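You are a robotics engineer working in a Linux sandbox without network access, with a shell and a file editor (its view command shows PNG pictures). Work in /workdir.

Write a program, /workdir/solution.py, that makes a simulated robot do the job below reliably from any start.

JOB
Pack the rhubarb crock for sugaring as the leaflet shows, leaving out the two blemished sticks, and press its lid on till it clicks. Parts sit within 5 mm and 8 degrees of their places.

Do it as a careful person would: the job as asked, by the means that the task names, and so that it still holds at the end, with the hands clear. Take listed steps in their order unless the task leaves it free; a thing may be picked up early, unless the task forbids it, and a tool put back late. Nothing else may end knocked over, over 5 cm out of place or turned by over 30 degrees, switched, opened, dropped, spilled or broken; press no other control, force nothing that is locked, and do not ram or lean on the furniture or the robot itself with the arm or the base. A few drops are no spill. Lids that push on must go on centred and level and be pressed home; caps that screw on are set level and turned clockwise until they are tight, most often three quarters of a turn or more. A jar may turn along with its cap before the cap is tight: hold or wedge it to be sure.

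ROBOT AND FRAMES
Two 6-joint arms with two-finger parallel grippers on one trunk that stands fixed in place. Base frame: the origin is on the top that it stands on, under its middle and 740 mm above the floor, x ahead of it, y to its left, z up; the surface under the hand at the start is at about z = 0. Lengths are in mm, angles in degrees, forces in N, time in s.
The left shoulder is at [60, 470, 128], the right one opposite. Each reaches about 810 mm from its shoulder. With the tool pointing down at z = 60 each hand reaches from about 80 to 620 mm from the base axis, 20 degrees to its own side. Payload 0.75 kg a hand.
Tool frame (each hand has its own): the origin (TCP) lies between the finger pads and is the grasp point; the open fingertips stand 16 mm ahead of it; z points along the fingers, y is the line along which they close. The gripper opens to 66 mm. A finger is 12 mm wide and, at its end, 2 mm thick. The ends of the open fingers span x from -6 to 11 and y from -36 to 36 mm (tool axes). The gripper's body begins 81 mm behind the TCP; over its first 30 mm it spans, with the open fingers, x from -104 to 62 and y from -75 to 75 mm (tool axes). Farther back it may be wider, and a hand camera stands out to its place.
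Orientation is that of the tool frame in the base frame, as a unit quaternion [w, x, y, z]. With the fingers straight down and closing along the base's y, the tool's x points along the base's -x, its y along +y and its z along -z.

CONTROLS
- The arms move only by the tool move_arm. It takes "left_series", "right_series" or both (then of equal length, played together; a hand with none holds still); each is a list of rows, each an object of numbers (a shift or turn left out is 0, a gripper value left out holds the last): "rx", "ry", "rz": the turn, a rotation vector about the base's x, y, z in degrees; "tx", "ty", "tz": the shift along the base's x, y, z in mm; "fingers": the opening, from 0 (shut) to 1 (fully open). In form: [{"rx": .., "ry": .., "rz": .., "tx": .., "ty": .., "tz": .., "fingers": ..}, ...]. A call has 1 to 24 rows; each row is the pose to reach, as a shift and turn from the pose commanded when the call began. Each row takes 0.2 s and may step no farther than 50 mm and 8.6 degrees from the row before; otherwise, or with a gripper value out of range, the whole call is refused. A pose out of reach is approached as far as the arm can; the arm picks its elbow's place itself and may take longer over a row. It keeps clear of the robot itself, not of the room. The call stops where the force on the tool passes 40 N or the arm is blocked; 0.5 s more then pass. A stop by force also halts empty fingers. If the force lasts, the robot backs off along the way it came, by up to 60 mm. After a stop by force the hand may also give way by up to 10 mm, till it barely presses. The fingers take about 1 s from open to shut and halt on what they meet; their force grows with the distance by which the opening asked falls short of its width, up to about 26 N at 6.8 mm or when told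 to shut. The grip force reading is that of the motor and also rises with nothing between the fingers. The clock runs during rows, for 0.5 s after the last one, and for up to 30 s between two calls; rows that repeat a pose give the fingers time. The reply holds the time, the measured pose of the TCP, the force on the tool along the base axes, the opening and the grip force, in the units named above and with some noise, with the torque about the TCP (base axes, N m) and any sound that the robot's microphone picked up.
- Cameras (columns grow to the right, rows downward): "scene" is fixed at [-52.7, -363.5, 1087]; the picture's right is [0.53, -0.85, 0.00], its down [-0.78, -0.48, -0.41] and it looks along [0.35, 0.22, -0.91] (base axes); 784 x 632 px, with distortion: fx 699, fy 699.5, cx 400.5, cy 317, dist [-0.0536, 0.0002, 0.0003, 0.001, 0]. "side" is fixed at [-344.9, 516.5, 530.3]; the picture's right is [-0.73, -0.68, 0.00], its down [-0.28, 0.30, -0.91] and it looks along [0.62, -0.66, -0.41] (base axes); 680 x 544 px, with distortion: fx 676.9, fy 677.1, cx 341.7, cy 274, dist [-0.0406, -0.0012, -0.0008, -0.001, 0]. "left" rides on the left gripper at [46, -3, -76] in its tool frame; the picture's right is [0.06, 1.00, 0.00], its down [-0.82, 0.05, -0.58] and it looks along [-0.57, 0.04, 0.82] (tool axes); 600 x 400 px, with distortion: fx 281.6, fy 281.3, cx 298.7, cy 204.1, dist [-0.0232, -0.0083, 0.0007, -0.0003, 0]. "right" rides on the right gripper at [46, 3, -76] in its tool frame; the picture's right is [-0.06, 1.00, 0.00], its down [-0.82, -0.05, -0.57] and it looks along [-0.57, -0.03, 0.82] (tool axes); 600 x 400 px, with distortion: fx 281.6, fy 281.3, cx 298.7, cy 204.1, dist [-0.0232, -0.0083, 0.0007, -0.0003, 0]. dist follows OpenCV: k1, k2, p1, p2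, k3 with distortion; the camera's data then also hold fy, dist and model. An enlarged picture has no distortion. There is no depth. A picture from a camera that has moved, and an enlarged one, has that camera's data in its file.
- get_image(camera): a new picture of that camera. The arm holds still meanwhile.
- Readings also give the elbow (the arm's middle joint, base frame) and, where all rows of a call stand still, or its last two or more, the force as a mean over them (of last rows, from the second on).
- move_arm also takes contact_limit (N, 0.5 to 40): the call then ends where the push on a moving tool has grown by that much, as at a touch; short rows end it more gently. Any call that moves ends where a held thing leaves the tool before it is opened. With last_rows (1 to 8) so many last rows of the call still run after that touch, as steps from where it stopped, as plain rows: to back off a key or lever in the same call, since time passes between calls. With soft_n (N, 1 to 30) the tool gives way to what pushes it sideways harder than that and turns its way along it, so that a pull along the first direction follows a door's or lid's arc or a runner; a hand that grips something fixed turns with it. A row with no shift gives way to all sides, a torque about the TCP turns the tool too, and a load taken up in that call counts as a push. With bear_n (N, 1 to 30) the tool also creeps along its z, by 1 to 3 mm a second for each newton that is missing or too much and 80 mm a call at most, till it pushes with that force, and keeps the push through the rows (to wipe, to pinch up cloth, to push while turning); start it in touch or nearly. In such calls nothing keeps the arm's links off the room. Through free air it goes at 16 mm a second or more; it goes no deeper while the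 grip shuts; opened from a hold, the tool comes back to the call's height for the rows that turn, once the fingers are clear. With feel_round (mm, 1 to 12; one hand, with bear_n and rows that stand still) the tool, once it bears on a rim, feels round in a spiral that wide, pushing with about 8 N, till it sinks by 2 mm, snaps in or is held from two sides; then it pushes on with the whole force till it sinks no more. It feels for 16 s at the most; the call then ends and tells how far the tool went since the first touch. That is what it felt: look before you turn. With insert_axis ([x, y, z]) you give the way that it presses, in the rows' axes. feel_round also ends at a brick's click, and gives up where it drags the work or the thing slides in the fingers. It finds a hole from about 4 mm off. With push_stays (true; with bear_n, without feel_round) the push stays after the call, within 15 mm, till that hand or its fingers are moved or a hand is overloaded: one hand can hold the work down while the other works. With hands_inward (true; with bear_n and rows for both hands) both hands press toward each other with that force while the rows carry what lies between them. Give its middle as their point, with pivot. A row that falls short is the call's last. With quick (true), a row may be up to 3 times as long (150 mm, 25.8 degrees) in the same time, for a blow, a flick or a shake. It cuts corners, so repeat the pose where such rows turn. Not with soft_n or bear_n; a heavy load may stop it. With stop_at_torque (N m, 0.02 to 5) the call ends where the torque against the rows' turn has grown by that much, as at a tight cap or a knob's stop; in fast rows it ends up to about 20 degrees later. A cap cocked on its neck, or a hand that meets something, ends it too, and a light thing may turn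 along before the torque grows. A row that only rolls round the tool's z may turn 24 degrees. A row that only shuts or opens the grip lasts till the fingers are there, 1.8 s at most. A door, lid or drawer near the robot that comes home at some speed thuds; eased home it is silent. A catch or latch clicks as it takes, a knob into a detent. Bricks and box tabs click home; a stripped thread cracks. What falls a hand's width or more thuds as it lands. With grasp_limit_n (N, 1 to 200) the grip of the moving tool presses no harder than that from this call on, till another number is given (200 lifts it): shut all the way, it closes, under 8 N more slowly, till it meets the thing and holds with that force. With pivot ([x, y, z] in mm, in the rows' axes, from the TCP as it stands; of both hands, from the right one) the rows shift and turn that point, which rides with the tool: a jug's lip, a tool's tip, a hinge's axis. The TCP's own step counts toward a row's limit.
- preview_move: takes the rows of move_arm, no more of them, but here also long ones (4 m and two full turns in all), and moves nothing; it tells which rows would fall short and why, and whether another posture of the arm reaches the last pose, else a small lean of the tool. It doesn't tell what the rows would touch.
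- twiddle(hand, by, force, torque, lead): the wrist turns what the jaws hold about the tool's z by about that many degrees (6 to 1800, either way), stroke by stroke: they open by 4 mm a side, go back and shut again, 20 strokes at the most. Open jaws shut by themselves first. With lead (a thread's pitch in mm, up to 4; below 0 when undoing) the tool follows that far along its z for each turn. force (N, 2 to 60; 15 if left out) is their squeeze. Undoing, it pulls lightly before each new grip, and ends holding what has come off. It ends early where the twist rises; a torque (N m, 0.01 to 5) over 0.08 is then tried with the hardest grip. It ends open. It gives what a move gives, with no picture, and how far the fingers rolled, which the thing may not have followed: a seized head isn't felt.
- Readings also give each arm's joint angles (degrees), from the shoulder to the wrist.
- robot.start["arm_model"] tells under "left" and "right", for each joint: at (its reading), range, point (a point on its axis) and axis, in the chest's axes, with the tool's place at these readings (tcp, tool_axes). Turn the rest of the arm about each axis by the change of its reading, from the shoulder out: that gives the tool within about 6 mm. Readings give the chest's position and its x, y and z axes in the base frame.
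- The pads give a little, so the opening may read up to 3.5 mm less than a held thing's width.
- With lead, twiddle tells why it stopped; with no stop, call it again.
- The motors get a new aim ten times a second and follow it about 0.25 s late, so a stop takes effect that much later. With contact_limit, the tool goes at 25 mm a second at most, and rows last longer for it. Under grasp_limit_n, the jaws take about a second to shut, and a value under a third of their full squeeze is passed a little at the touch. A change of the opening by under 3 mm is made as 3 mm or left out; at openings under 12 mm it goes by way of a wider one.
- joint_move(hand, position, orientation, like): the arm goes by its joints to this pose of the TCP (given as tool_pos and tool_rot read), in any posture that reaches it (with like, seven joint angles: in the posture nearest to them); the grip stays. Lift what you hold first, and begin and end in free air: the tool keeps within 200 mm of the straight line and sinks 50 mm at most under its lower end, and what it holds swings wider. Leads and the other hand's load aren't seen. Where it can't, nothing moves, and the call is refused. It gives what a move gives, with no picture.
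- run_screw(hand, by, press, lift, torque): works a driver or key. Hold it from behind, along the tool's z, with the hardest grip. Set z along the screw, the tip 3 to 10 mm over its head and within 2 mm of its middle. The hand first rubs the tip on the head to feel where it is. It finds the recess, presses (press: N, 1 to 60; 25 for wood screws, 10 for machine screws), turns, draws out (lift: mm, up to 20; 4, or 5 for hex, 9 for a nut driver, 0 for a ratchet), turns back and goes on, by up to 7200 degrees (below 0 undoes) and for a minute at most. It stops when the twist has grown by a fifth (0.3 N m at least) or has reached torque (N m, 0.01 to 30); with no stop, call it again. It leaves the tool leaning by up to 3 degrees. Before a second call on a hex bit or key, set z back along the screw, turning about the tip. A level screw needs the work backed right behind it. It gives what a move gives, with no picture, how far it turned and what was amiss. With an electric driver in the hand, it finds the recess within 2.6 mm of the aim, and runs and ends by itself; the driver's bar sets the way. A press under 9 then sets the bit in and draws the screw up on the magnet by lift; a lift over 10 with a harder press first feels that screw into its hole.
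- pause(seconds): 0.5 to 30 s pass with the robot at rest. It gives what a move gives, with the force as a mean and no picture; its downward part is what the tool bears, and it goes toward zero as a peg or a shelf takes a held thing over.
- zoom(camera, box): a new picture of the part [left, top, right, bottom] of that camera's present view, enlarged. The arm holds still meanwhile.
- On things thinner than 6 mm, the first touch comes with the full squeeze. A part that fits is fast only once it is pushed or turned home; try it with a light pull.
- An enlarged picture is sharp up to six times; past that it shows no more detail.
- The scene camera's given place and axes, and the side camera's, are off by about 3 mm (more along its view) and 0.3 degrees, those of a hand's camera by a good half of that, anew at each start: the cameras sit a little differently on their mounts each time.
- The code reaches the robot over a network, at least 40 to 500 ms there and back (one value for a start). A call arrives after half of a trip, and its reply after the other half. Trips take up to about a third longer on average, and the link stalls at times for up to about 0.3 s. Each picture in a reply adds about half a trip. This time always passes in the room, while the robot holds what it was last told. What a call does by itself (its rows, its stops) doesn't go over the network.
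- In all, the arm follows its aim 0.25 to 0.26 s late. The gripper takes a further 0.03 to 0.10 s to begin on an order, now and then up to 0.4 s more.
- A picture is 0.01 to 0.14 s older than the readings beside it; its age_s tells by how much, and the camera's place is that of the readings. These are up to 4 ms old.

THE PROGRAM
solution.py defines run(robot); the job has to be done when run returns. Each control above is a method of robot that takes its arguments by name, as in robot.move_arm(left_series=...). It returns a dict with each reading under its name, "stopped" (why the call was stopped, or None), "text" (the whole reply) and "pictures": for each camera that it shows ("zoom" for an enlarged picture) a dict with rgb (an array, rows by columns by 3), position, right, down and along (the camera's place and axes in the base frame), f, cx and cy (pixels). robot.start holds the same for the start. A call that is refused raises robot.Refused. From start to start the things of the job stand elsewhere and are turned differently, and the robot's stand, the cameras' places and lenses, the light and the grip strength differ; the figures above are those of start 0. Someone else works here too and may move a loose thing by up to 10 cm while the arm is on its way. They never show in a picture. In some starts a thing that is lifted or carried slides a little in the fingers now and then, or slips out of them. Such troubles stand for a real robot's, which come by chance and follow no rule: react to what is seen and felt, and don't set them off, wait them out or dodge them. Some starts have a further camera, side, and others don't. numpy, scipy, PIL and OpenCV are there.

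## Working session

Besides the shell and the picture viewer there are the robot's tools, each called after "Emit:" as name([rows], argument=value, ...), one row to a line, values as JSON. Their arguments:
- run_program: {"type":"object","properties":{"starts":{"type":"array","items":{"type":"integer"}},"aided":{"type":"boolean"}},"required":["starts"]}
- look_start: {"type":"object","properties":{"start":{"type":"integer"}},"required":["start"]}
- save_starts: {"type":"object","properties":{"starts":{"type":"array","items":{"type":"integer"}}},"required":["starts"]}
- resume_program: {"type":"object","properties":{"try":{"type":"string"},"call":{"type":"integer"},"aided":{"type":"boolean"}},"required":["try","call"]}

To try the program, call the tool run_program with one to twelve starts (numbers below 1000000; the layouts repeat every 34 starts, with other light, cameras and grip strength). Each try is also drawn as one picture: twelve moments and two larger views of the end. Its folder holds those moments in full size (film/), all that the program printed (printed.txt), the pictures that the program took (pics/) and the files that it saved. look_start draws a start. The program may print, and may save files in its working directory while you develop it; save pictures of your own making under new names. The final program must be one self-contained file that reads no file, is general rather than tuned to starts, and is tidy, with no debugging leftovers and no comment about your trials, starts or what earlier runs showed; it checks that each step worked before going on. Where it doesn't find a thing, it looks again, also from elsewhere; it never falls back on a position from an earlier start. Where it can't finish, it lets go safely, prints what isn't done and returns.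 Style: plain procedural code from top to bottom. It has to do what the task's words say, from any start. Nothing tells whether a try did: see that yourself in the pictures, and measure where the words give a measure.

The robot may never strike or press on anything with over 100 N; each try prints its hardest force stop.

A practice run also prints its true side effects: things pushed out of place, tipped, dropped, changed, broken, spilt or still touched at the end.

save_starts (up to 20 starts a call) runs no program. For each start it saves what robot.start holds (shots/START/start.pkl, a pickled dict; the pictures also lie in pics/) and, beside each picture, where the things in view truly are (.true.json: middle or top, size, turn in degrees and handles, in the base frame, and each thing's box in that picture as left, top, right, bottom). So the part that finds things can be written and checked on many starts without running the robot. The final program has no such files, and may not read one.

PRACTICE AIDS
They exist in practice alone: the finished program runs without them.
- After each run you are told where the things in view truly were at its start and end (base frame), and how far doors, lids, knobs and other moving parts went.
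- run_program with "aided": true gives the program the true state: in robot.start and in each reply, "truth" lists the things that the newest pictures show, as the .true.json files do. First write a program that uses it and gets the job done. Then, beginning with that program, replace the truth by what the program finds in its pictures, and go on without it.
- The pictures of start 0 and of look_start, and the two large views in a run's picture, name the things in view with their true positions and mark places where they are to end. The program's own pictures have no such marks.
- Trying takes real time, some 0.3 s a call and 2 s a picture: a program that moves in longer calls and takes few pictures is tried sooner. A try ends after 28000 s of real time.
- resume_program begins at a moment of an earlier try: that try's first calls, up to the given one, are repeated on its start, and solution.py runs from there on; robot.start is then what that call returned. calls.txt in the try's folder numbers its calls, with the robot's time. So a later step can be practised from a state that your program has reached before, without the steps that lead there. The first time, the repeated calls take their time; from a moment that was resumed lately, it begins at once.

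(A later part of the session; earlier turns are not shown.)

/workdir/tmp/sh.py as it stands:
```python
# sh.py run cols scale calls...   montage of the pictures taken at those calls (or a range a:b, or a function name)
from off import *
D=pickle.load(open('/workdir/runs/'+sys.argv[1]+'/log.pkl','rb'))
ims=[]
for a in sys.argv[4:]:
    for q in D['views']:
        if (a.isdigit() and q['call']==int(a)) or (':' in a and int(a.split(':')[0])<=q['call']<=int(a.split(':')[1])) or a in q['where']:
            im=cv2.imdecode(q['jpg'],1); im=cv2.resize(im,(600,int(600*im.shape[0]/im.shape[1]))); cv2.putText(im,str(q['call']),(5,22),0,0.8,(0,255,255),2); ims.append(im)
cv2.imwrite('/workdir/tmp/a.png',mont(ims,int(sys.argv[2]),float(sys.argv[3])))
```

Emit:
run_program(starts=[236,208,218,219,220,222,224,225,226,228,229,230], aided=true)

```text
start 236: the program ran to its end; ended at 930 s after 682 calls; force stops 0; side effects: none; picture: runs/015_start236/film.png
truly, at the start (base frame, mm): glass crock middle [385.0, -179.0, 28.0], turned -97.0 degrees; drain grid middle [238.0, -356.0, 35.0], turned -76.0 degrees; sound rhubarb stick middle [96.0, 189.0, 9.0], turned 96.0 degrees; sound rhubarb stick middle [296.0, 90.0, 17.0], turned 0.0 degrees; sound rhubarb stick middle [182.0, -192.0, 9.0], turned -166.0 degrees; sound rhubarb stick middle [222.0, -78.0, 14.0], turned -126.0 degrees; sound rhubarb stick middle [428.0, 190.0, 17.0], turned -3.0 degrees; sound rhubarb stick middle [462.0, 146.0, 17.0], turned 0.0 degrees; sound rhubarb stick middle [436.0, 262.0, 9.0], turned 178.0 degrees; sound rhubarb stick middle [317.0, 220.0, 17.0], turned 148.0 degrees; crock weight middle [418.0, -363.0, 11.0], turned 28.0 degrees; crock lid middle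 [302.0, -595.0, 29.0], turned -180.0 degrees; screw band middle [320.0, 300.0, 10.0], turned -90.0 degrees; blemished rhubarb stick middle [299.0, 144.0, 17.0], turned -6.0 degrees; screw band middle [403.0, 302.0, 10.0], turned -91.0 degrees; screw band middle [237.0, 300.0, 10.0], turned -90.0 degrees
truly, at the end (base frame, mm): glass crock middle [385.0, -179.0, 28.0], turned -97.0 degrees; drain grid middle [385.0, -179.0, 40.0], turned -97.0 degrees; sound rhubarb stick middle [382.0, -197.0, 20.0], turned 173.0 degrees; sound rhubarb stick middle [390.0, -140.0, 20.0], turned 173.0 degrees; sound rhubarb stick middle [379.0, -220.0, 20.0], turned 173.0 degrees; sound rhubarb stick middle [386.0, -161.0, 20.0], turned -6.0 degrees; sound rhubarb stick middle [366.0, -175.0, 38.0], turned -98.0 degrees; sound rhubarb stick middle [343.0, -173.0, 38.0], turned -97.0 degrees; sound rhubarb stick middle [425.0, -181.0, 38.0], turned 83.0 degrees; crock weight middle [385.0, -179.0, 58.0], turned 84.0 degrees; crock lid middle [385.0, -179.0, 77.0], turned -97.0 degrees; filled jam jar middle [250.0, 710.0, 37.0], turned -82.0 degrees; filled jam jar middle [360.0, 710.0, 37.0], turned -69.0 degrees; glass jar lid middle [311.0, 380.0, 8.0], turned -90.0 degrees; glass jar lid middle [235.0, 380.0, 8.0], turned -90.0 degrees; glass jar lid middle [387.0, 380.0, 8.0], turned -90.0 degrees
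The crock is packed and its lid has clicked.

start 208: the program ran to its end; ended at 876 s after 620 calls; force stops 0; side effects: none; picture: runs/015_start208/film.png
truly, at the start (base frame, mm): glass crock middle [281.0, -167.0, 28.0], turned -91.0 degrees; drain grid middle [134.0, -214.0, 35.0], turned 112.0 degrees; sound rhubarb stick middle [142.0, 236.0, 13.0], turned -154.0 degrees; sound rhubarb stick middle [397.0, 249.0, 17.0], turned 50.0 degrees; sound rhubarb stick middle [205.0, 66.0, 17.0], turned -70.0 degrees; sound rhubarb stick middle [259.0, 204.0, 17.0], turned -18.0 degrees; sound rhubarb stick middle [104.0, 6.0, 9.0], turned 104.0 degrees; sound rhubarb stick middle [268.0, 285.0, 9.0], turned 172.0 degrees; sound rhubarb stick middle [398.0, 133.0, 17.0], turned -42.0 degrees; sound rhubarb stick middle [373.0, -54.0, 15.0], turned 170.0 degrees; crock weight middle [333.0, -328.0, 11.0], turned -6.0 degrees; crock lid middle [359.0, -513.0, 29.0], turned -31.0 degrees; blemished rhubarb stick middle [363.0, 46.0, 17.0], turned -1.0 degrees; rhubarb board middle [300.0, 100.0, 4.0], turned -90.0 degrees; blemished rhubarb stick middle [237.0, 154.0, 17.0], turned -2.0 degrees; rhubarb crock leaflet middle [571.0, -130.0, 133.0], turned -91.0 degrees
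truly, at the end (base frame, mm): glass crock middle [281.0, -167.0, 28.0], turned -91.0 degrees; drain grid middle [280.0, -167.0, 40.0], turned 89.0 degrees; sound rhubarb stick middle [240.0, -165.0, 38.0], turned -92.0 degrees; sound rhubarb stick middle [295.0, -168.0, 38.0], turned 85.0 degrees; sound rhubarb stick middle [281.0, -125.0, 20.0], turned 179.0 degrees; sound rhubarb stick middle [319.0, -168.0, 38.0], turned 88.0 degrees; sound rhubarb stick middle [279.0, -185.0, 20.0], turned 0.0 degrees; sound rhubarb stick middle [261.0, -166.0, 38.0], turned -91.0 degrees; sound rhubarb stick middle [280.0, -148.0, 20.0], turned 1.0 degrees; sound rhubarb stick middle [278.0, -209.0, 20.0], turned 179.0 degrees; crock weight middle [280.0, -167.0, 57.0], turned -1.0 degrees; crock lid middle [281.0, -167.0, 77.0], turned -1.0 degrees; filled jam jar middle [200.0, 760.0, 37.0], turned -82.0 degrees; filled jam jar middle [215.0, 860.0, 37.0], turned -104.0 degrees; filled jam jar middle [310.0, 760.0, 37.0], turned -69.0 degrees; crank cap middle [195.0, -805.0, 9.0], turned -90.0 degrees
The crock is packed and its lid has clicked.

start 218: the program ran to its end; ended at 941 s after 612 calls; force stops 0; side effects: none; picture: runs/015_start218/film.png
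truly, at the start (base frame, mm): glass crock middle [348.0, -32.0, 28.0], turned -90.0 degrees; drain grid middle [176.0, -97.0, 35.0], turned -126.0 degrees; sound rhubarb stick middle [327.0, 151.0, 17.0], turned -112.0 degrees; sound rhubarb stick middle [168.0, 13.0, 9.0], turned -170.0 degrees; sound rhubarb stick middle [231.0, 158.0, 14.0], turned -173.0 degrees; sound rhubarb stick middle [472.0, -51.0, 9.0], turned 1.0 degrees; sound rhubarb stick middle [488.0, 389.0, 9.0], turned 1.0 degrees; sound rhubarb stick middle [475.0, 303.0, 17.0], turned -99.0 degrees; sound rhubarb stick middle [321.0, 351.0, 17.0], turned 121.0 degrees; sound rhubarb stick middle [444.0, 73.0, 17.0], turned 166.0 degrees; crock weight middle [366.0, -217.0, 11.0], turned -81.0 degrees; crock lid middle [161.0, -308.0, 29.0], turned 179.0 degrees; blemished rhubarb stick middle [327.0, 264.0, 17.0], turned -5.0 degrees; rhubarb board middle [387.0, 207.0, 4.0], turned -93.0 degrees; rhubarb crock leaflet middle [634.0, -15.0, 133.0], turned -90.0 degrees; blemished rhubarb stick middle [447.0, 150.0, 17.0], turned -4.0 degrees
truly, at the end (base frame, mm): glass crock middle [348.0, -31.0, 28.0], turned -90.0 degrees; drain grid middle [347.0, -32.0, 40.0], turned -180.0 degrees; sound rhubarb stick middle [346.0, -48.0, 20.0], turned 1.0 degrees; sound rhubarb stick middle [348.0, -72.0, 20.0], turned 180.0 degrees; sound rhubarb stick middle [349.0, -12.0, 20.0], turned 178.0 degrees; sound rhubarb stick middle [329.0, -30.0, 38.0], turned 87.0 degrees; sound rhubarb stick middle [365.0, -31.0, 38.0], turned 89.0 degrees; sound rhubarb stick middle [390.0, -32.0, 38.0], turned 90.0 degrees; sound rhubarb stick middle [306.0, -29.0, 38.0], turned -90.0 degrees; sound rhubarb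 stick middle [350.0, 11.0, 20.0], turned 180.0 degrees; crock weight middle [347.0, -31.0, 58.0], turned -90.0 degrees; crock lid middle [348.0, -31.0, 77.0], turned 180.0 degrees; glass jar lid middle [311.0, 530.0, 8.0], turned -90.0 degrees; glass jar lid middle [235.0, 530.0, 8.0], turned -90.0 degrees; glass jar lid middle [387.0, 530.0, 8.0], turned -90.0 degrees; screw band middle [320.0, 450.0, 10.0], turned -90.0 degrees
The crock is packed and its lid has clicked.

start 219: the program ran to its end; ended at 737 s after 573 calls; force stops 0; side effects: none; picture: runs/015_start219/film.png
truly, at the start (base frame, mm): glass crock middle [289.0, -142.0, 28.0], turned -88.0 degrees; drain grid middle [114.0, -157.0, 35.0], turned 151.0 degrees; sound rhubarb stick middle [81.0, 114.0, 9.0], turned -61.0 degrees; sound rhubarb stick middle [237.0, 150.0, 17.0], turned 4.0 degrees; sound rhubarb stick middle [145.0, 308.0, 14.0], turned -52.0 degrees; sound rhubarb stick middle [405.0, -66.0, 9.0], turned 114.0 degrees; sound rhubarb stick middle [396.0, 145.0, 17.0], turned -167.0 degrees; sound rhubarb stick middle [214.0, 1.0, 16.0], turned -25.0 degrees; sound rhubarb stick middle [282.0, 298.0, 17.0], turned 95.0 degrees; sound rhubarb stick middle [382.0, 258.0, 17.0], turned -173.0 degrees; crock weight middle [422.0, -187.0, 11.0], turned -6.0 degrees; crock lid middle [234.0, -378.0, 29.0], turned -91.0 degrees; rhubarb crock leaflet middle [584.0, -65.0, 133.0], turned -90.0 degrees; blemished rhubarb stick middle [237.0, 204.0, 17.0], turned -2.0 degrees; blemished rhubarb stick middle [363.0, 96.0, 17.0], turned -1.0 degrees; rhubarb board middle [300.0, 150.0, 4.0], turned -90.0 degrees
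truly, at the end (base frame, mm): glass crock middle [289.0, -141.0, 28.0], turned -89.0 degrees; drain grid middle [290.0, -141.0, 40.0], turned 91.0 degrees; sound rhubarb stick middle [289.0, -157.0, 20.0], turned 178.0 degrees; sound rhubarb stick middle [287.0, -123.0, 20.0], turned 2.0 degrees; sound rhubarb stick middle [272.0, -144.0, 38.0], turned 93.0 degrees; sound rhubarb stick middle [290.0, -182.0, 20.0], turned 1.0 degrees; sound rhubarb stick middle [331.0, -139.0, 38.0], turned -89.0 degrees; sound rhubarb stick middle [288.0, -99.0, 20.0], turned 1.0 degrees; sound rhubarb stick middle [308.0, -143.0, 38.0], turned -90.0 degrees; sound rhubarb stick middle [249.0, -144.0, 38.0], turned -89.0 degrees; crock weight middle [289.0, -141.0, 58.0], turned 1.0 degrees; crock lid middle [289.0, -141.0, 77.0], turned -88.0 degrees; glass jar lid middle [337.0, 480.0, 8.0], turned -90.0 degrees; glass jar lid middle [261.0, 480.0, 8.0], turned -90.0 degrees; glass jar lid middle [413.0, 480.0, 8.0], turned -90.0 degrees; glass jar lid middle [185.0, 480.0, 8.0], turned -90.0 degrees
The crock is packed and its lid has clicked.

start 220: the program ran to its end; ended at 738 s after 579 calls; force stops 0; side effects: none; picture: runs/015_start220/film.png
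truly, at the start (base frame, mm): glass crock middle [381.0, -182.0, 28.0], turned 64.0 degrees; drain grid middle [149.0, -273.0, 35.0], turned 77.0 degrees; sound rhubarb stick middle [402.0, 123.0, 17.0], turned -107.0 degrees; sound rhubarb stick middle [289.0, 45.0, 17.0], turned -147.0 degrees; sound rhubarb stick middle [86.0, -127.0, 9.0], turned -38.0 degrees; sound rhubarb stick middle [246.0, -400.0, 9.0], turned 174.0 degrees; sound rhubarb stick middle [254.0, 222.0, 16.0], turned -151.0 degrees; sound rhubarb stick middle [324.0, -42.0, 17.0], turned -176.0 degrees; sound rhubarb stick middle [419.0, 229.0, 14.0], turned 164.0 degrees; sound rhubarb stick middle [228.0, -134.0, 9.0], turned -148.0 degrees; crock weight middle [385.0, -387.0, 11.0], turned 30.0 degrees; crock lid middle [225.0, -596.0, 29.0], turned -34.0 degrees; blemished rhubarb stick middle [276.0, 125.0, 17.0], turned -2.0 degrees; rhubarb board middle [339.0, 72.0, 4.0], turned -90.0 degrees; blemished rhubarb stick middle [402.0, 18.0, 17.0], turned -1.0 degrees; rhubarb crock leaflet middle [584.0, -165.0, 133.0], turned -90.0 degrees
truly, at the end (base frame, mm): glass crock middle [380.0, -183.0, 28.0], turned 64.0 degrees; drain grid middle [379.0, -183.0, 40.0], turned 64.0 degrees; sound rhubarb stick middle [418.0, -202.0, 38.0], turned -116.0 degrees; sound rhubarb stick middle [398.0, -145.0, 20.0], turned 154.0 degrees; sound rhubarb stick middle [385.0, -167.0, 20.0], turned 152.0 degrees; sound rhubarb stick middle [372.0, -201.0, 20.0], turned 154.0 degrees; sound rhubarb stick middle [396.0, -193.0, 38.0], turned -117.0 degrees; sound rhubarb stick middle [364.0, -222.0, 20.0], turned 154.0 degrees; sound rhubarb stick middle [343.0, -165.0, 38.0], turned -116.0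 degrees; sound rhubarb stick middle [363.0, -177.0, 38.0], turned 64.0 degrees; crock weight middle [379.0, -184.0, 58.0], turned 64.0 degrees; crock lid middle [380.0, -183.0, 77.0], turned 64.0 degrees; filled jam jar middle [310.0, 710.0, 37.0], turned -69.0 degrees; filled jam jar middle [200.0, 710.0, 37.0], turned -82.0 degrees; glass jar lid middle [337.0, 380.0, 8.0], turned -90.0 degrees; glass jar lid middle [261.0, 380.0, 8.0], turned -90.0 degrees
The crock is packed and its lid has clicked.

start 222: the program ran to its end; ended at 746 s after 558 calls; force stops 0; side effects: none; picture: runs/015_start222/film.png
truly, at the start (base frame, mm): glass crock middle [281.0, -166.0, 28.0], turned -17.0 degrees; drain grid middle [218.0, -368.0, 35.0], turned 179.0 degrees; sound rhubarb stick middle [555.0, 178.0, 9.0], turned -51.0 degrees; sound rhubarb stick middle [140.0, -113.0, 9.0], turned -118.0 degrees; sound rhubarb stick middle [264.0, 110.0, 17.0], turned -16.0 degrees; sound rhubarb stick middle [356.0, -22.0, 17.0], turned 97.0 degrees; sound rhubarb stick middle [337.0, 249.0, 17.0], turned 66.0 degrees; sound rhubarb stick middle [210.0, 218.0, 14.0], turned -4.0 degrees; sound rhubarb stick middle [292.0, 22.0, 17.0], turned 104.0 degrees; sound rhubarb stick middle [483.0, -50.0, 14.0], turned -57.0 degrees; crock weight middle [436.0, -279.0, 11.0], turned -56.0 degrees; crock lid middle [378.0, -486.0, 29.0], turned -96.0 degrees; rhubarb board middle [378.0, 119.0, 4.0], turned -86.0 degrees; blemished rhubarb stick middle [444.0, 69.0, 17.0], turned 3.0 degrees; blemished rhubarb stick middle [311.0, 168.0, 17.0], turned 2.0 degrees; rhubarb crock leaflet middle [631.0, -148.0, 133.0], turned -90.0 degrees
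truly, at the end (base frame, mm): glass crock middle [281.0, -167.0, 28.0], turned -17.0 degrees; drain grid middle [281.0, -167.0, 40.0], turned 163.0 degrees; sound rhubarb stick middle [300.0, -173.0, 38.0], turned -107.0 degrees; sound rhubarb stick middle [270.0, -208.0, 20.0], turned 163.0 degrees; sound rhubarb stick middle [321.0, -180.0, 38.0], turned -107.0 degrees; sound rhubarb stick middle [296.0, -128.0, 20.0], turned -17.0 degrees; sound rhubarb stick middle [264.0, -164.0, 38.0], turned -109.0 degrees; sound rhubarb stick middle [241.0, -156.0, 38.0], turned -107.0 degrees; sound rhubarb stick middle [275.0, -185.0, 20.0], turned -16.0 degrees; sound rhubarb stick middle [286.0, -151.0, 20.0], turned 162.0 degrees; crock weight middle [281.0, -167.0, 58.0], turned -17.0 degrees; crock lid middle [281.0, -167.0, 77.0], turned -107.0 degrees; glass jar lid middle [311.0, 430.0, 8.0], turned -90.0 degrees; glass jar lid middle [235.0, 430.0, 8.0], turned -90.0 degrees; glass jar lid middle [387.0, 430.0, 8.0], turned -90.0 degrees; filled jam jar middle [250.0, 760.0, 37.0], turned -82.0 degrees
The crock is packed and its lid has clicked.

start 224: the program ran to its end; ended at 3035 s after 1728 calls; force stops 0; side effects: none; picture: runs/015_start224/film.png
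truly, at the start (base frame, mm): glass crock middle [340.0, -136.0, 28.0], turned -85.0 degrees; drain grid middle [184.0, -271.0, 35.0], turned 86.0 degrees; sound rhubarb stick middle [137.0, -19.0, 9.0], turned -93.0 degrees; sound rhubarb stick middle [182.0, -133.0, 9.0], turned 153.0 degrees; sound rhubarb stick middle [278.0, 4.0, 17.0], turned 63.0 degrees; sound rhubarb stick middle [88.0, 169.0, 9.0], turned 56.0 degrees; sound rhubarb stick middle [329.0, 258.0, 15.0], turned 157.0 degrees; sound rhubarb stick middle [482.0, 135.0, 16.0], turned -57.0 degrees; sound rhubarb stick middle [459.0, 256.0, 16.0], turned -123.0 degrees; sound rhubarb stick middle [443.0, -78.0, 14.0], turned 104.0 degrees; crock weight middle [397.0, -274.0, 11.0], turned -15.0 degrees; crock lid middle [260.0, -514.0, 29.0], turned -157.0 degrees; blemished rhubarb stick middle [287.0, 154.0, 17.0], turned -2.0 degrees; rhubarb board middle [350.0, 100.0, 4.0], turned -90.0 degrees; blemished rhubarb stick middle [413.0, 46.0, 17.0], turned -1.0 degrees; rhubarb crock leaflet middle [605.0, -192.0, 133.0], turned -88.0 degrees
truly, at the end (base frame, mm): glass crock middle [340.0, -136.0, 28.0], turned -85.0 degrees; drain grid middle [341.0, -135.0, 40.0], turned 95.0 degrees; sound rhubarb stick middle [339.0, -117.0, 20.0], turned -175.0 degrees; sound rhubarb stick middle [342.0, -152.0, 20.0], turned 7.0 degrees; sound rhubarb stick middle [337.0, -96.0, 20.0], turned 5.0 degrees; sound rhubarb stick middle [299.0, -140.0, 38.0], turned 95.0 degrees; sound rhubarb stick middle [212.0, -28.0, 9.0], turned 90.0 degrees; sound rhubarb stick middle [381.0, -133.0, 38.0], turned -86.0 degrees; sound rhubarb stick middle [359.0, -134.0, 38.0], turned -86.0 degrees; sound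 rhubarb stick middle [343.0, -177.0, 20.0], turned 5.0 degrees; crock weight middle [397.0, -274.0, 11.0], turned -15.0 degrees; crock lid middle [260.0, -514.0, 29.0], turned -157.0 degrees; glass jar lid middle [311.0, 430.0, 8.0], turned -90.0 degrees; glass jar lid middle [235.0, 430.0, 8.0], turned -90.0 degrees; glass jar lid middle [387.0, 430.0, 8.0], turned -90.0 degrees; screw band middle [320.0, 350.0, 10.0], turned -90.0 degrees
Stopped: no stick could be picked up. Not done: layer 2, the weight, the lid

start 225: the program ran to its end; ended at 2257 s after 1386 calls; force stops 0; side effects: none; picture: runs/015_start225/film.png
truly, at the start (base frame, mm): glass crock middle [341.0, -201.0, 28.0], turned -90.0 degrees; drain grid middle [137.0, -245.0, 35.0], turned -177.0 degrees; sound rhubarb stick middle [276.0, 272.0, 9.0], turned 175.0 degrees; sound rhubarb stick middle [308.0, -74.0, 9.0], turned 23.0 degrees; sound rhubarb stick middle [72.0, 122.0, 9.0], turned -49.0 degrees; sound rhubarb stick middle [167.0, -115.0, 9.0], turned -82.0 degrees; sound rhubarb stick middle [452.0, 270.0, 13.0], turned 25.0 degrees; sound rhubarb stick middle [502.0, 120.0, 9.0], turned -78.0 degrees; sound rhubarb stick middle [469.0, -65.0, 9.0], turned -148.0 degrees; sound rhubarb stick middle [463.0, -160.0, 9.0], turned 139.0 degrees; crock weight middle [467.0, -300.0, 11.0], turned 179.0 degrees; crock lid middle [265.0, -495.0, 29.0], turned -176.0 degrees; blemished rhubarb stick middle [413.0, 46.0, 17.0], turned -1.0 degrees; rhubarb board middle [350.0, 100.0, 4.0], turned -90.0 degrees; blemished rhubarb stick middle [287.0, 154.0, 17.0], turned -2.0 degrees; rhubarb crock leaflet middle [634.0, -115.0, 133.0], turned -90.0 degrees
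truly, at the end (base frame, mm): glass crock middle [341.0, -202.0, 28.0], turned -90.0 degrees; drain grid middle [340.0, -201.0, 40.0], turned 180.0 degrees; sound rhubarb stick middle [381.0, -203.0, 38.0], turned -90.0 degrees; sound rhubarb stick middle [341.0, -244.0, 20.0], turned 0.0 degrees; sound rhubarb stick middle [340.0, -184.0, 20.0], turned 178.0 degrees; sound rhubarb stick middle [339.0, -220.0, 20.0], turned 178.0 degrees; sound rhubarb stick middle [299.0, -201.0, 38.0], turned -90.0 degrees; sound rhubarb stick middle [321.0, -203.0, 38.0], turned 91.0 degrees; sound rhubarb stick middle [343.0, -161.0, 20.0], turned 180.0 degrees; sound rhubarb stick middle [359.0, -201.0, 38.0], turned -91.0 degrees; crock weight middle [341.0, -202.0, 58.0], turned 180.0 degrees; crock lid middle [341.0, -202.0, 77.0], turned -90.0 degrees; glass jar lid middle [311.0, 430.0, 8.0], turned -90.0 degrees; glass jar lid middle [235.0, 430.0, 8.0], turned -90.0 degrees; glass jar lid middle [387.0, 430.0, 8.0], turned -90.0 degrees; filled jam jar middle [360.0, 760.0, 37.0], turned -69.0 degrees
The crock is packed and its lid has clicked.

start 226: the program ran to its end; ended at 739 s after 505 calls; force stops 0; side effects: none; picture: runs/015_start226/film.png
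truly, at the start (base frame, mm): glass crock middle [328.0, -246.0, 28.0], turned -95.0 degrees; drain grid middle [232.0, -438.0, 35.0], turned 11.0 degrees; sound rhubarb stick middle [280.0, 135.0, 17.0], turned 56.0 degrees; sound rhubarb stick middle [226.0, -88.0, 17.0], turned -80.0 degrees; sound rhubarb stick middle [187.0, -172.0, 9.0], turned 163.0 degrees; sound rhubarb stick middle [155.0, -270.0, 9.0], turned -133.0 degrees; sound rhubarb stick middle [498.0, 153.0, 9.0], turned -77.0 degrees; sound rhubarb stick middle [361.0, 94.0, 17.0], turned 109.0 degrees; sound rhubarb stick middle [369.0, 5.0, 17.0], turned -1.0 degrees; sound rhubarb stick middle [411.0, -140.0, 17.0], turned 160.0 degrees; crock weight middle [387.0, -417.0, 11.0], turned -21.0 degrees; crock lid middle [426.0, -617.0, 29.0], turned 75.0 degrees; rhubarb board middle [306.0, 6.0, 4.0], turned -91.0 degrees; blemished rhubarb stick middle [368.0, -49.0, 17.0], turned -2.0 degrees; blemished rhubarb stick middle [244.0, 61.0, 17.0], turned -3.0 degrees; rhubarb crock leaflet middle [619.0, -205.0, 133.0], turned -89.0 degrees
truly, at the end (base frame, mm): glass crock middle [328.0, -246.0, 28.0], turned -95.0 degrees; drain grid middle [328.0, -246.0, 40.0], turned -5.0 degrees; sound rhubarb stick middle [286.0, -243.0, 38.0], turned 85.0 degrees; sound rhubarb stick middle [329.0, -228.0, 20.0], turned 174.0 degrees; sound rhubarb stick middle [331.0, -206.0, 20.0], turned 175.0 degrees; sound rhubarb stick middle [327.0, -263.0, 20.0], turned 174.0 degrees; sound rhubarb stick middle [345.0, -248.0, 38.0], turned -96.0 degrees; sound rhubarb stick middle [308.0, -246.0, 38.0], turned -97.0 degrees; sound rhubarb stick middle [368.0, -249.0, 38.0], turned 85.0 degrees;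 sound rhubarb stick middle [322.0, -287.0, 20.0], turned 175.0 degrees; crock weight middle [328.0, -246.0, 58.0], turned -5.0 degrees; crock lid middle [328.0, -246.0, 77.0], turned 175.0 degrees; filled jam jar middle [250.0, 660.0, 37.0], turned -82.0 degrees; filled jam jar middle [265.0, 760.0, 37.0], turned -104.0 degrees; filled jam jar middle [360.0, 660.0, 37.0], turned -69.0 degrees
The crock is packed and its lid has clicked.

start 228: the program ran to its end; ended at 879 s after 640 calls; force stops 0; side effects: none; picture: runs/015_start228/film.png
truly, at the start (base frame, mm): glass crock middle [277.0, -70.0, 28.0], turned 105.0 degrees; drain grid middle [141.0, -300.0, 35.0], turned -168.0 degrees; sound rhubarb stick middle [204.0, 346.0, 14.0], turned 119.0 degrees; sound rhubarb stick middle [287.0, 200.0, 17.0], turned 3.0 degrees; sound rhubarb stick middle [94.0, 28.0, 9.0], turned -104.0 degrees; sound rhubarb stick middle [543.0, 290.0, 9.0], turned 73.0 degrees; sound rhubarb stick middle [432.0, 335.0, 17.0], turned -134.0 degrees; sound rhubarb stick middle [281.0, 91.0, 17.0], turned -177.0 degrees; sound rhubarb stick middle [315.0, 32.0, 9.0], turned 180.0 degrees; sound rhubarb stick middle [475.0, -21.0, 9.0], turned 114.0 degrees; crock weight middle [440.0, -165.0, 11.0], turned 36.0 degrees; crock lid middle [418.0, -381.0, 29.0], turned 61.0 degrees; blemished rhubarb stick middle [287.0, 254.0, 17.0], turned -2.0 degrees; rhubarb board middle [350.0, 200.0, 4.0], turned -90.0 degrees; blemished rhubarb stick middle [413.0, 146.0, 17.0], turned -1.0 degrees; rhubarb crock leaflet middle [634.0, -15.0, 133.0], turned -90.0 degrees
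truly, at the end (base frame, mm): glass crock middle [278.0, -69.0, 28.0], turned 105.0 degrees; drain grid middle [277.0, -69.0, 40.0], turned -165.0 degrees; sound rhubarb stick middle [237.0, -78.0, 38.0], turned -75.0 degrees; sound rhubarb stick middle [317.0, -56.0, 38.0], turned 105.0 degrees; sound rhubarb stick middle [272.0, -50.0, 20.0], turned 16.0 degrees; sound rhubarb stick middle [259.0, -72.0, 38.0], turned -76.0 degrees; sound rhubarb stick middle [295.0, -63.0, 38.0], turned -76.0 degrees; sound rhubarb stick middle [267.0, -28.0, 20.0], turned -165.0 degrees; sound rhubarb stick middle [288.0, -109.0, 20.0], turned 15.0 degrees; sound rhubarb stick middle [281.0, -86.0, 20.0], turned -166.0 degrees; crock weight middle [276.0, -69.0, 58.0], turned 14.0 degrees; crock lid middle [278.0, -69.0, 77.0], turned 105.0 degrees; glass jar lid middle [311.0, 530.0, 8.0], turned -90.0 degrees; glass jar lid middle [235.0, 530.0, 8.0], turned -90.0 degrees; glass jar lid middle [387.0, 530.0, 8.0], turned -90.0 degrees; screw band middle [320.0, 450.0, 10.0], turned -90.0 degrees
The crock is packed and its lid has clicked.

start 229: the program ran to its end; ended at 912 s after 595 calls; force stops 1, the hardest at 40 N; side effects: none; picture: runs/015_start229/film.png
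truly, at the start (base frame, mm): glass crock middle [316.0, -156.0, 28.0], turned -109.0 degrees; drain grid middle [397.0, -471.0, 35.0], turned -154.0 degrees; sound rhubarb stick middle [315.0, 289.0, 9.0], turned -178.0 degrees; sound rhubarb stick middle [179.0, -130.0, 9.0], turned 135.0 degrees; sound rhubarb stick middle [150.0, 154.0, 9.0], turned 77.0 degrees; sound rhubarb stick middle [139.0, 1.0, 9.0], turned -60.0 degrees; sound rhubarb stick middle [555.0, 222.0, 9.0], turned 48.0 degrees; sound rhubarb stick middle [413.0, 154.0, 17.0], turned 3.0 degrees; sound rhubarb stick middle [329.0, 104.0, 17.0], turned -173.0 degrees; sound rhubarb stick middle [459.0, -120.0, 9.0], turned -133.0 degrees; crock weight middle [458.0, -294.0, 11.0], turned -101.0 degrees; crock lid middle [150.0, -305.0, 29.0], turned 162.0 degrees; rhubarb board middle [350.0, 100.0, 4.0], turned -90.0 degrees; blemished rhubarb stick middle [287.0, 154.0, 17.0], turned -2.0 degrees; blemished rhubarb stick middle [413.0, 46.0, 17.0], turned -1.0 degrees; screw band middle [320.0, 350.0, 10.0], turned -90.0 degrees
truly, at the end (base frame, mm): glass crock middle [316.0, -157.0, 28.0], turned -109.0 degrees; drain grid middle [317.0, -157.0, 40.0], turned -109.0 degrees; sound rhubarb stick middle [276.0, -145.0, 38.0], turned 71.0 degrees; sound rhubarb stick middle [302.0, -196.0, 20.0], turned -19.0 degrees; sound rhubarb stick middle [356.0, -170.0, 38.0], turned 71.0 degrees; sound rhubarb stick middle [312.0, -175.0, 20.0], turned 159.0 degrees; sound rhubarb stick middle [334.0, -163.0, 38.0], turned -109.0 degrees; sound rhubarb stick middle [323.0, -140.0, 20.0], turned 159.0 degrees; sound rhubarb stick middle [300.0, -152.0, 38.0], turned -110.0 degrees; sound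 rhubarb stick middle [331.0, -118.0, 20.0], turned 161.0 degrees; crock weight middle [317.0, -156.0, 58.0], turned -109.0 degrees; crock lid middle [316.0, -157.0, 77.0], turned 161.0 degrees; filled jam jar middle [250.0, 760.0, 37.0], turned -82.0 degrees; filled jam jar middle [265.0, 860.0, 37.0], turned -104.0 degrees; filled jam jar middle [360.0, 760.0, 37.0], turned -69.0 degrees; crank cap middle [245.0, -805.0, 9.0], turned -90.0 degrees
The crock is packed and its lid has clicked.

start 230: the program ran to its end; ended at 1105 s after 608 calls; force stops 0; side effects: none; picture: runs/015_start230/film.png
truly, at the start (base frame, mm): glass crock middle [194.0, -203.0, 28.0], turned 66.0 degrees; drain grid middle [216.0, -376.0, 35.0], turned -26.0 degrees; sound rhubarb stick middle [109.0, 160.0, 9.0], turned -116.0 degrees; sound rhubarb stick middle [242.0, 20.0, 17.0], turned -117.0 degrees; sound rhubarb stick middle [74.0, -90.0, 9.0], turned 68.0 degrees; sound rhubarb stick middle [241.0, -75.0, 17.0], turned 9.0 degrees; sound rhubarb stick middle [449.0, 116.0, 9.0], turned -91.0 degrees; sound rhubarb stick middle [374.0, -173.0, 9.0], turned -131.0 degrees; sound rhubarb stick middle [373.0, 135.0, 17.0], turned 68.0 degrees; sound rhubarb stick middle [356.0, -52.0, 17.0], turned -2.0 degrees; crock weight middle [244.0, -533.0, 11.0], turned -83.0 degrees; crock lid middle [384.0, -371.0, 29.0], turned 161.0 degrees; blemished rhubarb stick middle [355.0, 2.0, 17.0], turned 0.0 degrees; rhubarb board middle [291.0, 55.0, 4.0], turned -89.0 degrees; blemished rhubarb stick middle [227.0, 107.0, 17.0], turned -1.0 degrees; screw band middle [353.0, 300.0, 10.0], turned -90.0 degrees
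truly, at the end (base frame, mm): glass crock middle [194.0, -203.0, 28.0], turned 66.0 degrees; drain grid middle [195.0, -204.0, 40.0], turned -24.0 degrees; sound rhubarb stick middle [187.0, -219.0, 20.0], turned 157.0 degrees; sound rhubarb stick middle [179.0, -195.0, 38.0], turned -115.0 degrees; sound rhubarb stick middle [178.0, -240.0, 20.0], turned -24.0 degrees; sound rhubarb stick middle [203.0, -185.0, 20.0], turned -23.0 degrees; sound rhubarb stick middle [233.0, -218.0, 38.0], turned 66.0 degrees; sound rhubarb stick middle [211.0, -164.0, 20.0], turned 156.0 degrees; sound rhubarb stick middle [159.0, -184.0, 38.0], turned -114.0 degrees; sound rhubarb stick middle [211.0, -210.0, 38.0], turned 68.0 degrees; crock weight middle [195.0, -203.0, 58.0], turned -24.0 degrees; crock lid middle [194.0, -203.0, 77.0], turned 156.0 degrees; filled jam jar middle [200.0, 710.0, 37.0], turned -82.0 degrees; glass jar lid middle [261.0, 380.0, 8.0], turned -90.0 degrees; glass jar lid middle [337.0, 380.0, 8.0], turned -90.0 degrees; jar closing leaflet middle [583.0, 565.0, 133.0], turned -90.0 degrees
The crock is packed and its lid has clicked.
```

```bash
cd /workdir/tmp && python3 chk.py 015 | cut -c1-230; cd ..; grep -H "TROUBLE" runs/015*/dev.txt | sed 's/runs.015_start//; s/.dev.txt//' | cut -c1-150 | head -30
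```

```text
start208 OK  gr1.0/0 1.8/1 3.3/4 2.4/0 1.7/1 1.9/1 2.9/0 2.2/2 3.3/0 we1.4/0 li0.0/0 drift 0 | troubles 1 push 0 stops 0 calls 620
start218 OK  gr1.4/0 2.0/1 1.3/0 2.1/2 2.1/3 0.2/1 2.5/0 3.0/0 3.0/0 we1.0/0 li0.0/0 drift 1 | troubles 0 push 0 stops 0 calls 612
start219 OK  gr1.0/0 1.2/3 1.9/1 2.7/2 1.3/0 2.7/0 2.3/0 2.9/1 2.3/0 we0.0/0 li0.0/1 drift 1 | troubles 0 push 0 stops 0 calls 573
start220 OK  gr1.0/0 2.8/0 2.4/0 2.6/2 2.6/0 2.5/1 3.6/0 1.4/0 2.2/0 we1.4/0 li0.0/0 drift 1 | troubles 1 push 0 stops 0 calls 579
start222 OK  gr0.0/0 2.7/0 3.1/0 2.5/0 3.5/0 2.1/2 2.1/0 1.8/1 0.4/1 we0.0/0 li0.0/0 drift 1 | troubles 0 push 0 stops 0 calls 558
start224 BAD gr1.4/0 1.9/0 1.2/2 0.6/0 1.5/0 142.7/5 1.5/1 1.9/1 1.5/0 we156.5/20 li389.3/18 drift 0 | troubles 6 push 0 stops 0 calls 1728
start225 OK  gr1.4/0 1.0/0 2.3/0 1.3/2 2.2/2 2.5/0 3.0/1 2.4/0 1.3/1 we0.0/0 li0.0/0 drift 1 | troubles 3 push 0 stops 0 calls 1386
start226 OK  gr0.0/0 2.5/0 1.0/1 0.6/0 0.5/1 0.5/1 3.2/2 0.6/0 2.9/0 we0.0/0 li0.0/0 drift 0 | troubles 1 push 0 stops 0 calls 505
start228 OK  gr1.0/0 2.9/0 2.8/0 2.8/1 2.8/1 1.6/1 2.8/0 1.7/0 1.5/1 we2.0/1 li0.0/0 drift 1 | troubles 0 push 0 stops 0 calls 640
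start229 OK  gr1.0/0 2.6/0 1.8/0 2.5/0 2.4/2 1.8/0 1.6/2 0.7/1 2.5/0 we1.4/0 li0.0/0 drift 1 | troubles 1 push 0 stops 1 calls 595
start230 OK  gr1.4/0 0.3/1 1.2/1 0.7/0 3.0/1 3.0/0 2.9/0 3.1/0 1.3/2 we1.0/0 li0.0/0 drift 0 | troubles 0 push 0 stops 0 calls 608
start236 OK  gr0.0/0 2.1/1 1.3/0 0.4/0 2.0/0 1.4/1 2.7/1 2.8/0 2.9/0 we0.0/1 li0.0/0 drift 0 | troubles 0 push 0 stops 0 calls 682
208:577 TROUBLE the lid is not where it was
220:339 TROUBLE a stick slid in the fingers
224:610 TROUBLE no stick could be picked up
224:821 TROUBLE no stick could be picked up
224:1041 TROUBLE no stick could be picked up
224:1265 TROUBLE no stick could be picked up
224:1490 TROUBLE no stick could be picked up
224:1725 TROUBLE no stick could be picked up
225:677 TROUBLE no stick could be picked up
225:901 TROUBLE no stick could be picked up
225:1123 TROUBLE no stick could be picked up
226:472 TROUBLE the lid is not where it was
229:553 TROUBLE the lid did not click
```

```bash
cd /workdir; grep -v "TRUE\|descend\|neighbour\|crock 0\|top 0" runs/015_start224/dev.txt | awk '$1>430' | cut -c1-150 | head -60
```

```text
432 covered -18.55 1.0 0.18636361
432 STEP layer 2 (1, 18.2, 46.5)
432 stick left None [241.2  17.6  12.8 -92.    3.1] 2.87
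436 refit stick 0.8 [ 0.6 -0.9  3.8 -2.5  0.   1.3] 1.41
436 room 5.87 8.32
440 refit stick 0.83 [ 0.3  0.2 -2.1 -3.1  0.  -0.4] 1.1
445 grip [-0.6 -0.1  1.1  0.1  0.   0. ] [0.7, -1.7, 2.5]
448 load stick 0.84 [ 0.4 -1.5  2.7 -0.   1.5  1.2] 0 18.9
448 held [28.4 -1.5  9.1  1.2  1.5] 0
453 stick right crock [245.  15.  17. -90.   0.] 0.11
459 refit stick 0.74 [-1.6  0.5 -4.6  3.7 -0.  -0.8] 1.97
459 room 6.0 -1.03
459 stick right crock [243.4  15.5  12.4 -90.8   3.7] 7.7
464 refit stick 0.73 [-0.2 -1.5  3.2 -3.5  0.   0.2] 1.3
464 room 3.07 -100.0
464 stick right crock [243.2  14.   15.6 -90.6   0.2] 8.47
469 refit stick 0.73 [ 0.1  1.2 -3.1  3.  -0.  -0.1] 1.58
469 room 4.42 -0.61
469 stick left None [243.3  15.2  12.5 -90.7   3.2] 3.02
474 refit stick 0.85 [-0.1 -0.6  4.3 -2.3  0.   0.4] 0.91
474 room 6.02 8.45
476 refit stick 0.84 [ 0.4 -0.1 -1.3 -1.9  0.  -0.2] 1.05
481 grip [-0.5 -0.5  0.2 -0.2  0.1 -0.2] [1.2, -1.9, 4.1]
484 load stick 0.84 [ 0.2 -1.1  0.9  0.  -0.4  1.4] 0 18.9
484 held [35.9 -1.1  6.9  1.4  0.5] 0
489 stick right crock [245.  15.  17. -90.   0.] 0.11
495 refit stick 0.7 [-1.6  1.9 -4.4  3.2 -0.  -1.2] 1.67
495 room 6.0 -0.52
495 stick left None [243.4  16.9  12.6 -91.2   3.2] 3.02
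500 refit stick 0.83 [ 0.1 -0.4  4.7 -2.   0.   0.6] 1.31
500 room 6.09 8.33
503 refit stick 0.81 [ 0.2 -0.1 -1.8 -2.3  0.  -0.3] 1.35
508 grip [ 0.4 -0.2 -0.7 -0.   0.   0.1] [0.1, -1.7, 3.7]
511 load stick 0.86 [ 0.  -0.4  1.1  0.  -0.2  1.6] 0 18.9
511 held [35.1 -0.4  5.5  1.6  0.2] 0
516 stick right crock [245.  15.  17. -90.   0.] 0.11
522 refit stick 0.72 [-1.5  1.1 -4.5  3.4 -0.  -1. ] 1.62
522 room 6.0 -0.74
522 stick right crock [243.5  16.1  12.5 -91.    3.4] 7.74
527 refit stick 0.72 [-0.2 -1.4  3.2 -3.4  0.1  0.1] 1.09
527 room 3.07 -100.0
527 stick right crock [243.3  14.7  15.8 -90.9   0.1] 8.03
532 refit stick 0.7 [ 0.4  1.4 -3.4  3.3 -0.  -0. ] 1.37
532 room 4.72 -0.77
532 stick left None [243.8  16.1  12.4 -90.9   3.3] 3.03
537 refit stick 0.83 [-0.  -0.6  4.9 -2.   0.   0.4] 1.11
537 room 6.0 8.36
539 refit stick 0.82 [ 0.4 -0.1 -1.6 -2.1  0.  -0.3] 1.21
545 grip [ 0.2 -0.3  0.4 -0.1 -0.1 -0.1] [0.9, -1.9, 4.0]
548 load stick 0.86 [ 0.1 -1.   1.1  0.  -0.4  1.4] 0 18.9
548 held [35.3 -1.   6.6  1.4  0.4] 0
553 stick right crock [245.  15.  17. -90.   0.] 0.11
559 refit stick 0.71 [-0.9  0.6 -5.   3.5 -0.  -0.9] 2.07
559 room 6.0 -1.25
559 stick left None [244.1  15.6  12.  -90.9   3.5] 3.37
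564 refit stick 0.85 [-0.1 -0.9  4.7 -3.   0.   0.4] 0.92
564 room 6.1 7.49
566 refit stick 0.8 [ 0.2 -0.1 -1.4 -1.5  0.  -0.2] 1.25
571 grip [ 0.4  0.4 -0.7 -0.1 -0.1  0.1] [0.2, -1.3, 3.3]
574 load stick 0.84 [ 0.7 -1.6  0.7  0.  -1.1  0.2] 0 18.6
```

```bash
cd /workdir/tmp; python3 sh.py 015_start224 3 1.0 459 464 474; cd ..;  grep -v "TRUE\|descend\|neighbour\|crock 0\|top 0" runs/015_start225/dev.txt | awk '$1>440' | cut -c1-150 | head -36
```

```text
449 release [ 0.8 -0.2 -0.1 -0.2  0.4 -0.2] 19.0
453 covered -17.68 1.0 0.20534942
453 STEP layer 2 (1, 18.2, 46.5)
453 stick left None [247.1   2.9  13.1 -89.2   1.2] 5.83
457 refit stick 0.79 [-3.5 -4.6  2.6 -1.5  0.  -0.7] 1.16
457 room 2.25 4.61
460 refit stick 0.74 [ 0.2  0.1  1.5 -0.  -0.   0. ] 1.29
465 grip [-0.9 -0.4  0.1 -0.1  0.2 -0.1] [0.3, 0.0, 1.7]
468 load stick 0.87 [-0.9 -0.8 -0.2  0.  -0.7  0.1] 0 19.0
468 held [13.8 -0.8  6.2  0.1  0.9] 0
473 stick right crock [245.  15.  17. -90.   0.] 0.11
479 refit stick 0.76 [ 0.4  2.8 -4.6  1.3 -0.  -0.2] 1.91
479 room 6.0 0.54
479 stick left None [245.4  17.8  12.4 -90.2   1.3] 6.8
484 refit stick 0.75 [-1.6 -2.7  3.7 -1.1  0.  -0.1] 1.1
484 room 1.61 5.18
486 refit stick 0.74 [ 0.2 -0.1  1.2 -0.1  0.   0. ] 1.45
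493 grip [-0.2 -0.1 -0.1  0.  -0.1  0.1] [0.9, -2.3, 3.3]
496 load stick 0.84 [-0.4 -0.8 -0.1  0.  -0.3  0.6] 0 19.0
496 held [13.7 -0.8  5.8  0.6  0.3] 0
502 stick right crock [245.  15.  17. -90.   0.] 0.11
508 refit stick 0.74 [ 1.   2.3 -4.1  1.1  0.   0. ] 2.27
508 room 6.0 1.16
508 stick left None [246.   17.3  12.9 -90.    1.1] 6.18
513 refit stick 0.7 [-1.7 -3.   3.9 -1.6  0.  -0. ] 1.49
513 room 2.03 5.6
515 refit stick 0.73 [0.1 0.  0.1 0.1 0.  0. ] 1.36
520 grip [-0.4 -0.3 -0.6 -0.1 -0.1 -0. ] [2.3, -1.7, 4.0]
523 load stick 0.81 [-0.6 -1.   0.4  0.  -0.2  0.5] 0 19.0
523 held [13.3 -1.   6.1  0.5  0.2] 0
528 stick right crock [245.  15.  17. -90.   0.] 0.11
534 refit stick 0.75 [ 1.1  2.8 -4.7  1.7  0.   0. ] 1.92
534 room 6.0 0.19
534 stick left None [246.1  17.8  12.3 -90.    1.7] 6.91
539 refit stick 0.69 [-1.8 -2.6  5.4 -1.9 -0.  -0. ] 1.32
539 room 1.53 6.57
```

View /workdir/tmp/a.png

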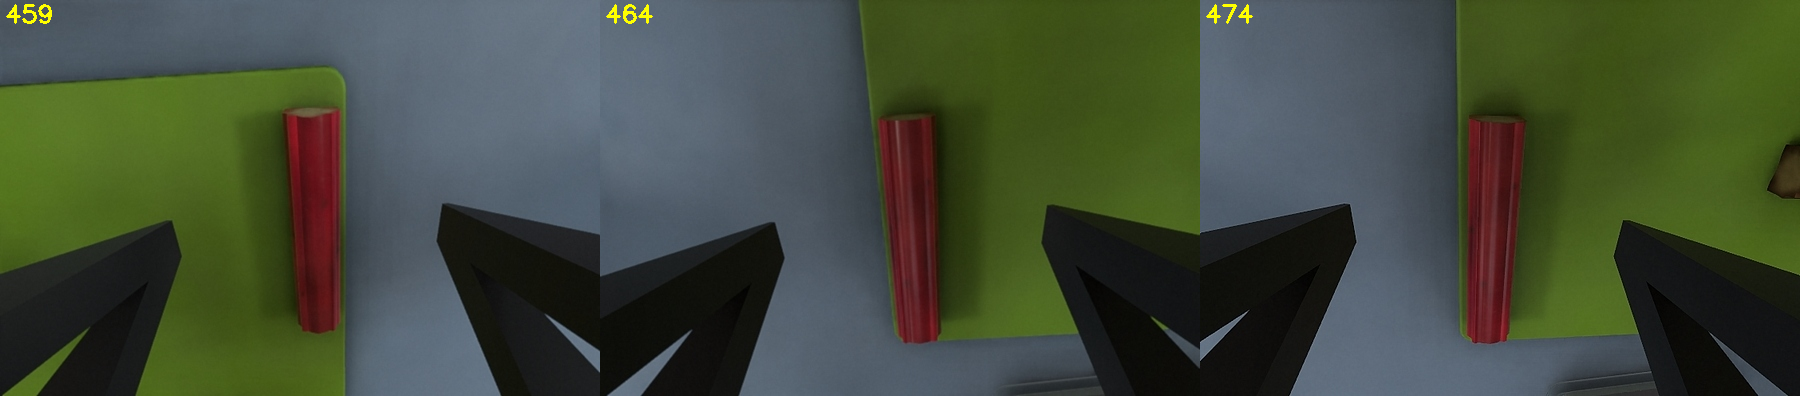

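```bash
cd /workdir; grep -A70 "STEP the lid" runs/015_start229/dev.txt | grep -v "TRUE\|crock 0\|top 0\|neighb" | cut -c1-200 | head -44; grep -v "TRUE\|descend\|neighbour\|crock 0\|top 0" runs/015_start220/dev.txt | awk '$1>322 && $1<360' | cut -c1-150
```

```text
520 STEP the lid ()
524 refit lid 0.94 [-0.2 -1.5 -1.4  0.   0.   0.2] 
524 room 13.88 12.09
528 refit lid 0.87 [-0.5  0.1  0.7  0.   0.   0.1] 
533 descend [ 0.5  0.5 -0.3 -0.2  0.2 -0.2] [1.0, 1.0, 4.3] 49.9
533 grip [ 0.5  0.5 -0.3 -0.2  0.2 -0.2] [1.0, 1.0, 4.3]
536 load lid 0.97 [-0.4 -1.1 -0.1 -0.2  1.1 -0.1] 0 28.6
538 load lid 0.85 [-0.2  0.6 -0.4  0.   0.1  0. ] 0 28.6
548 lid 52.0 None [ -0.9  -4.4 -10.3  -0.9   0.7  -0.6] [0.7, 3.0, 10.1] None
549 lid 50.0 None [-0.6 -4.9 -8.6 -1.1  0.8 -0.6] [0.6, 2.7, 16.4] None
550 lid 48.0 None [-0.5 -4.7 -8.6 -1.2  1.  -0.6] [-0.9, 1.7, 21.1] None
551 lid 46.0 None [-0.9 -4.8 -8.5 -1.3  1.1 -0.5] [2.5, 6.5, 31.3] None
552 lid 44.0 None [-1.5 -4.9 -7.2 -1.5  1.1 -0.1] [4.0, 8.3, 37.3] None
553 lid 42.0 stopped in row 5 (right hand): the force on the tool passed its limit at 40 N (the readings are from after the stop); the commanded pose is now the measured one [-1.5 -4.7 -5.9 -1.7  1.3 
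553 TROUBLE the lid did not click
562 survey []
567 refit lid 0.95 [-0.4 -0.6 -0.5  0.  -0.   1.4] 
567 room 12.08 11.39
570 refit lid 0.87 [-0.5  0.1  0.6  0.  -0.   0.1] 
575 descend [-0.2 -0.2 -0.2  0.1 -0.1 -0.2] [-0.1, 1.2, 5.6] 50.0
575 grip [-0.2 -0.2 -0.2  0.1 -0.1 -0.2] [-0.1, 1.2, 5.6]
578 load lid 0.97 [-0.3 -0.  -0.1  0.   1.2  0. ] 0 28.6
580 load lid 0.89 [-0.1 -0.3 -0.6 -0.2 -0.   0. ] 0 28.6
585 lid 52.0 None [-0.2 -0.1 -4.3  0.1 -0.1 -0. ] [0.0, 1.2, 5.4] None
586 lid 50.0 None [-0.  -0.5 -1.1  0.  -0.2 -0.1] [0.5, 1.0, 4.1] None
587 lid 48.0 None [-0.   0.1 -0.6 -0.4  0.3  0.1] [7.1, 10.3, 1.9] None
588 lid 46.0 None [-0.   0.5 -0.1 -0.2  0.2 -0. ] [-6.1, -5.9, 1.9] None
589 lid 44.0 None [-0.3  0.2  0.2 -0.3  0.3 -0.1] [-1.3, -0.9, 13.7] None
590 lid 42.0 None [ 0.1 -0.2  1.  -0.1  0.1 -0.1] [-4.0, -6.5, 16.6] snap
594 in place lid 0.91 [-0.1  0.6 -2.2  1.   0.5 -0. ]
324 refit stick 0.77 [-2.2  0.7 -1.5  1.8  1.  -0.1] 2.23
324 room 6.0 3.1
326 refit stick 0.78 [ 0.  -0.   0.4 -0.2 -0.1  0.1] 1.72
332 grip [ 0.3  0.3  1.5 -0.  -0.1 -0.1] [-3.1, -7.1, 4.2]
335 load stick 0.89 [ 0.8 -0.2  0.5  0.   0.5 -0.7] 0 18.9
335 held [32.2 -0.2  3.3 -0.7  0.5] 0
339 hover 0.49 32.23 35.41
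339 TROUBLE a stick slid in the fingers
349 survey []
349 stick right crock [260. -15.  17. 120.   0.] 0.28
354 refit stick 0.74 [-0.6 -1.2 -3.   1.7  1.   0.5] 2.02
354 room 6.0 1.69
354 stick left None [253.9 223.5  15.1  29.6   6.9] 1.19
358 refit stick 0.86 [ 1.9  5.1 -2.   1.8 -4.2 -1. ] 2.16
358 room 5.79 2.74
```

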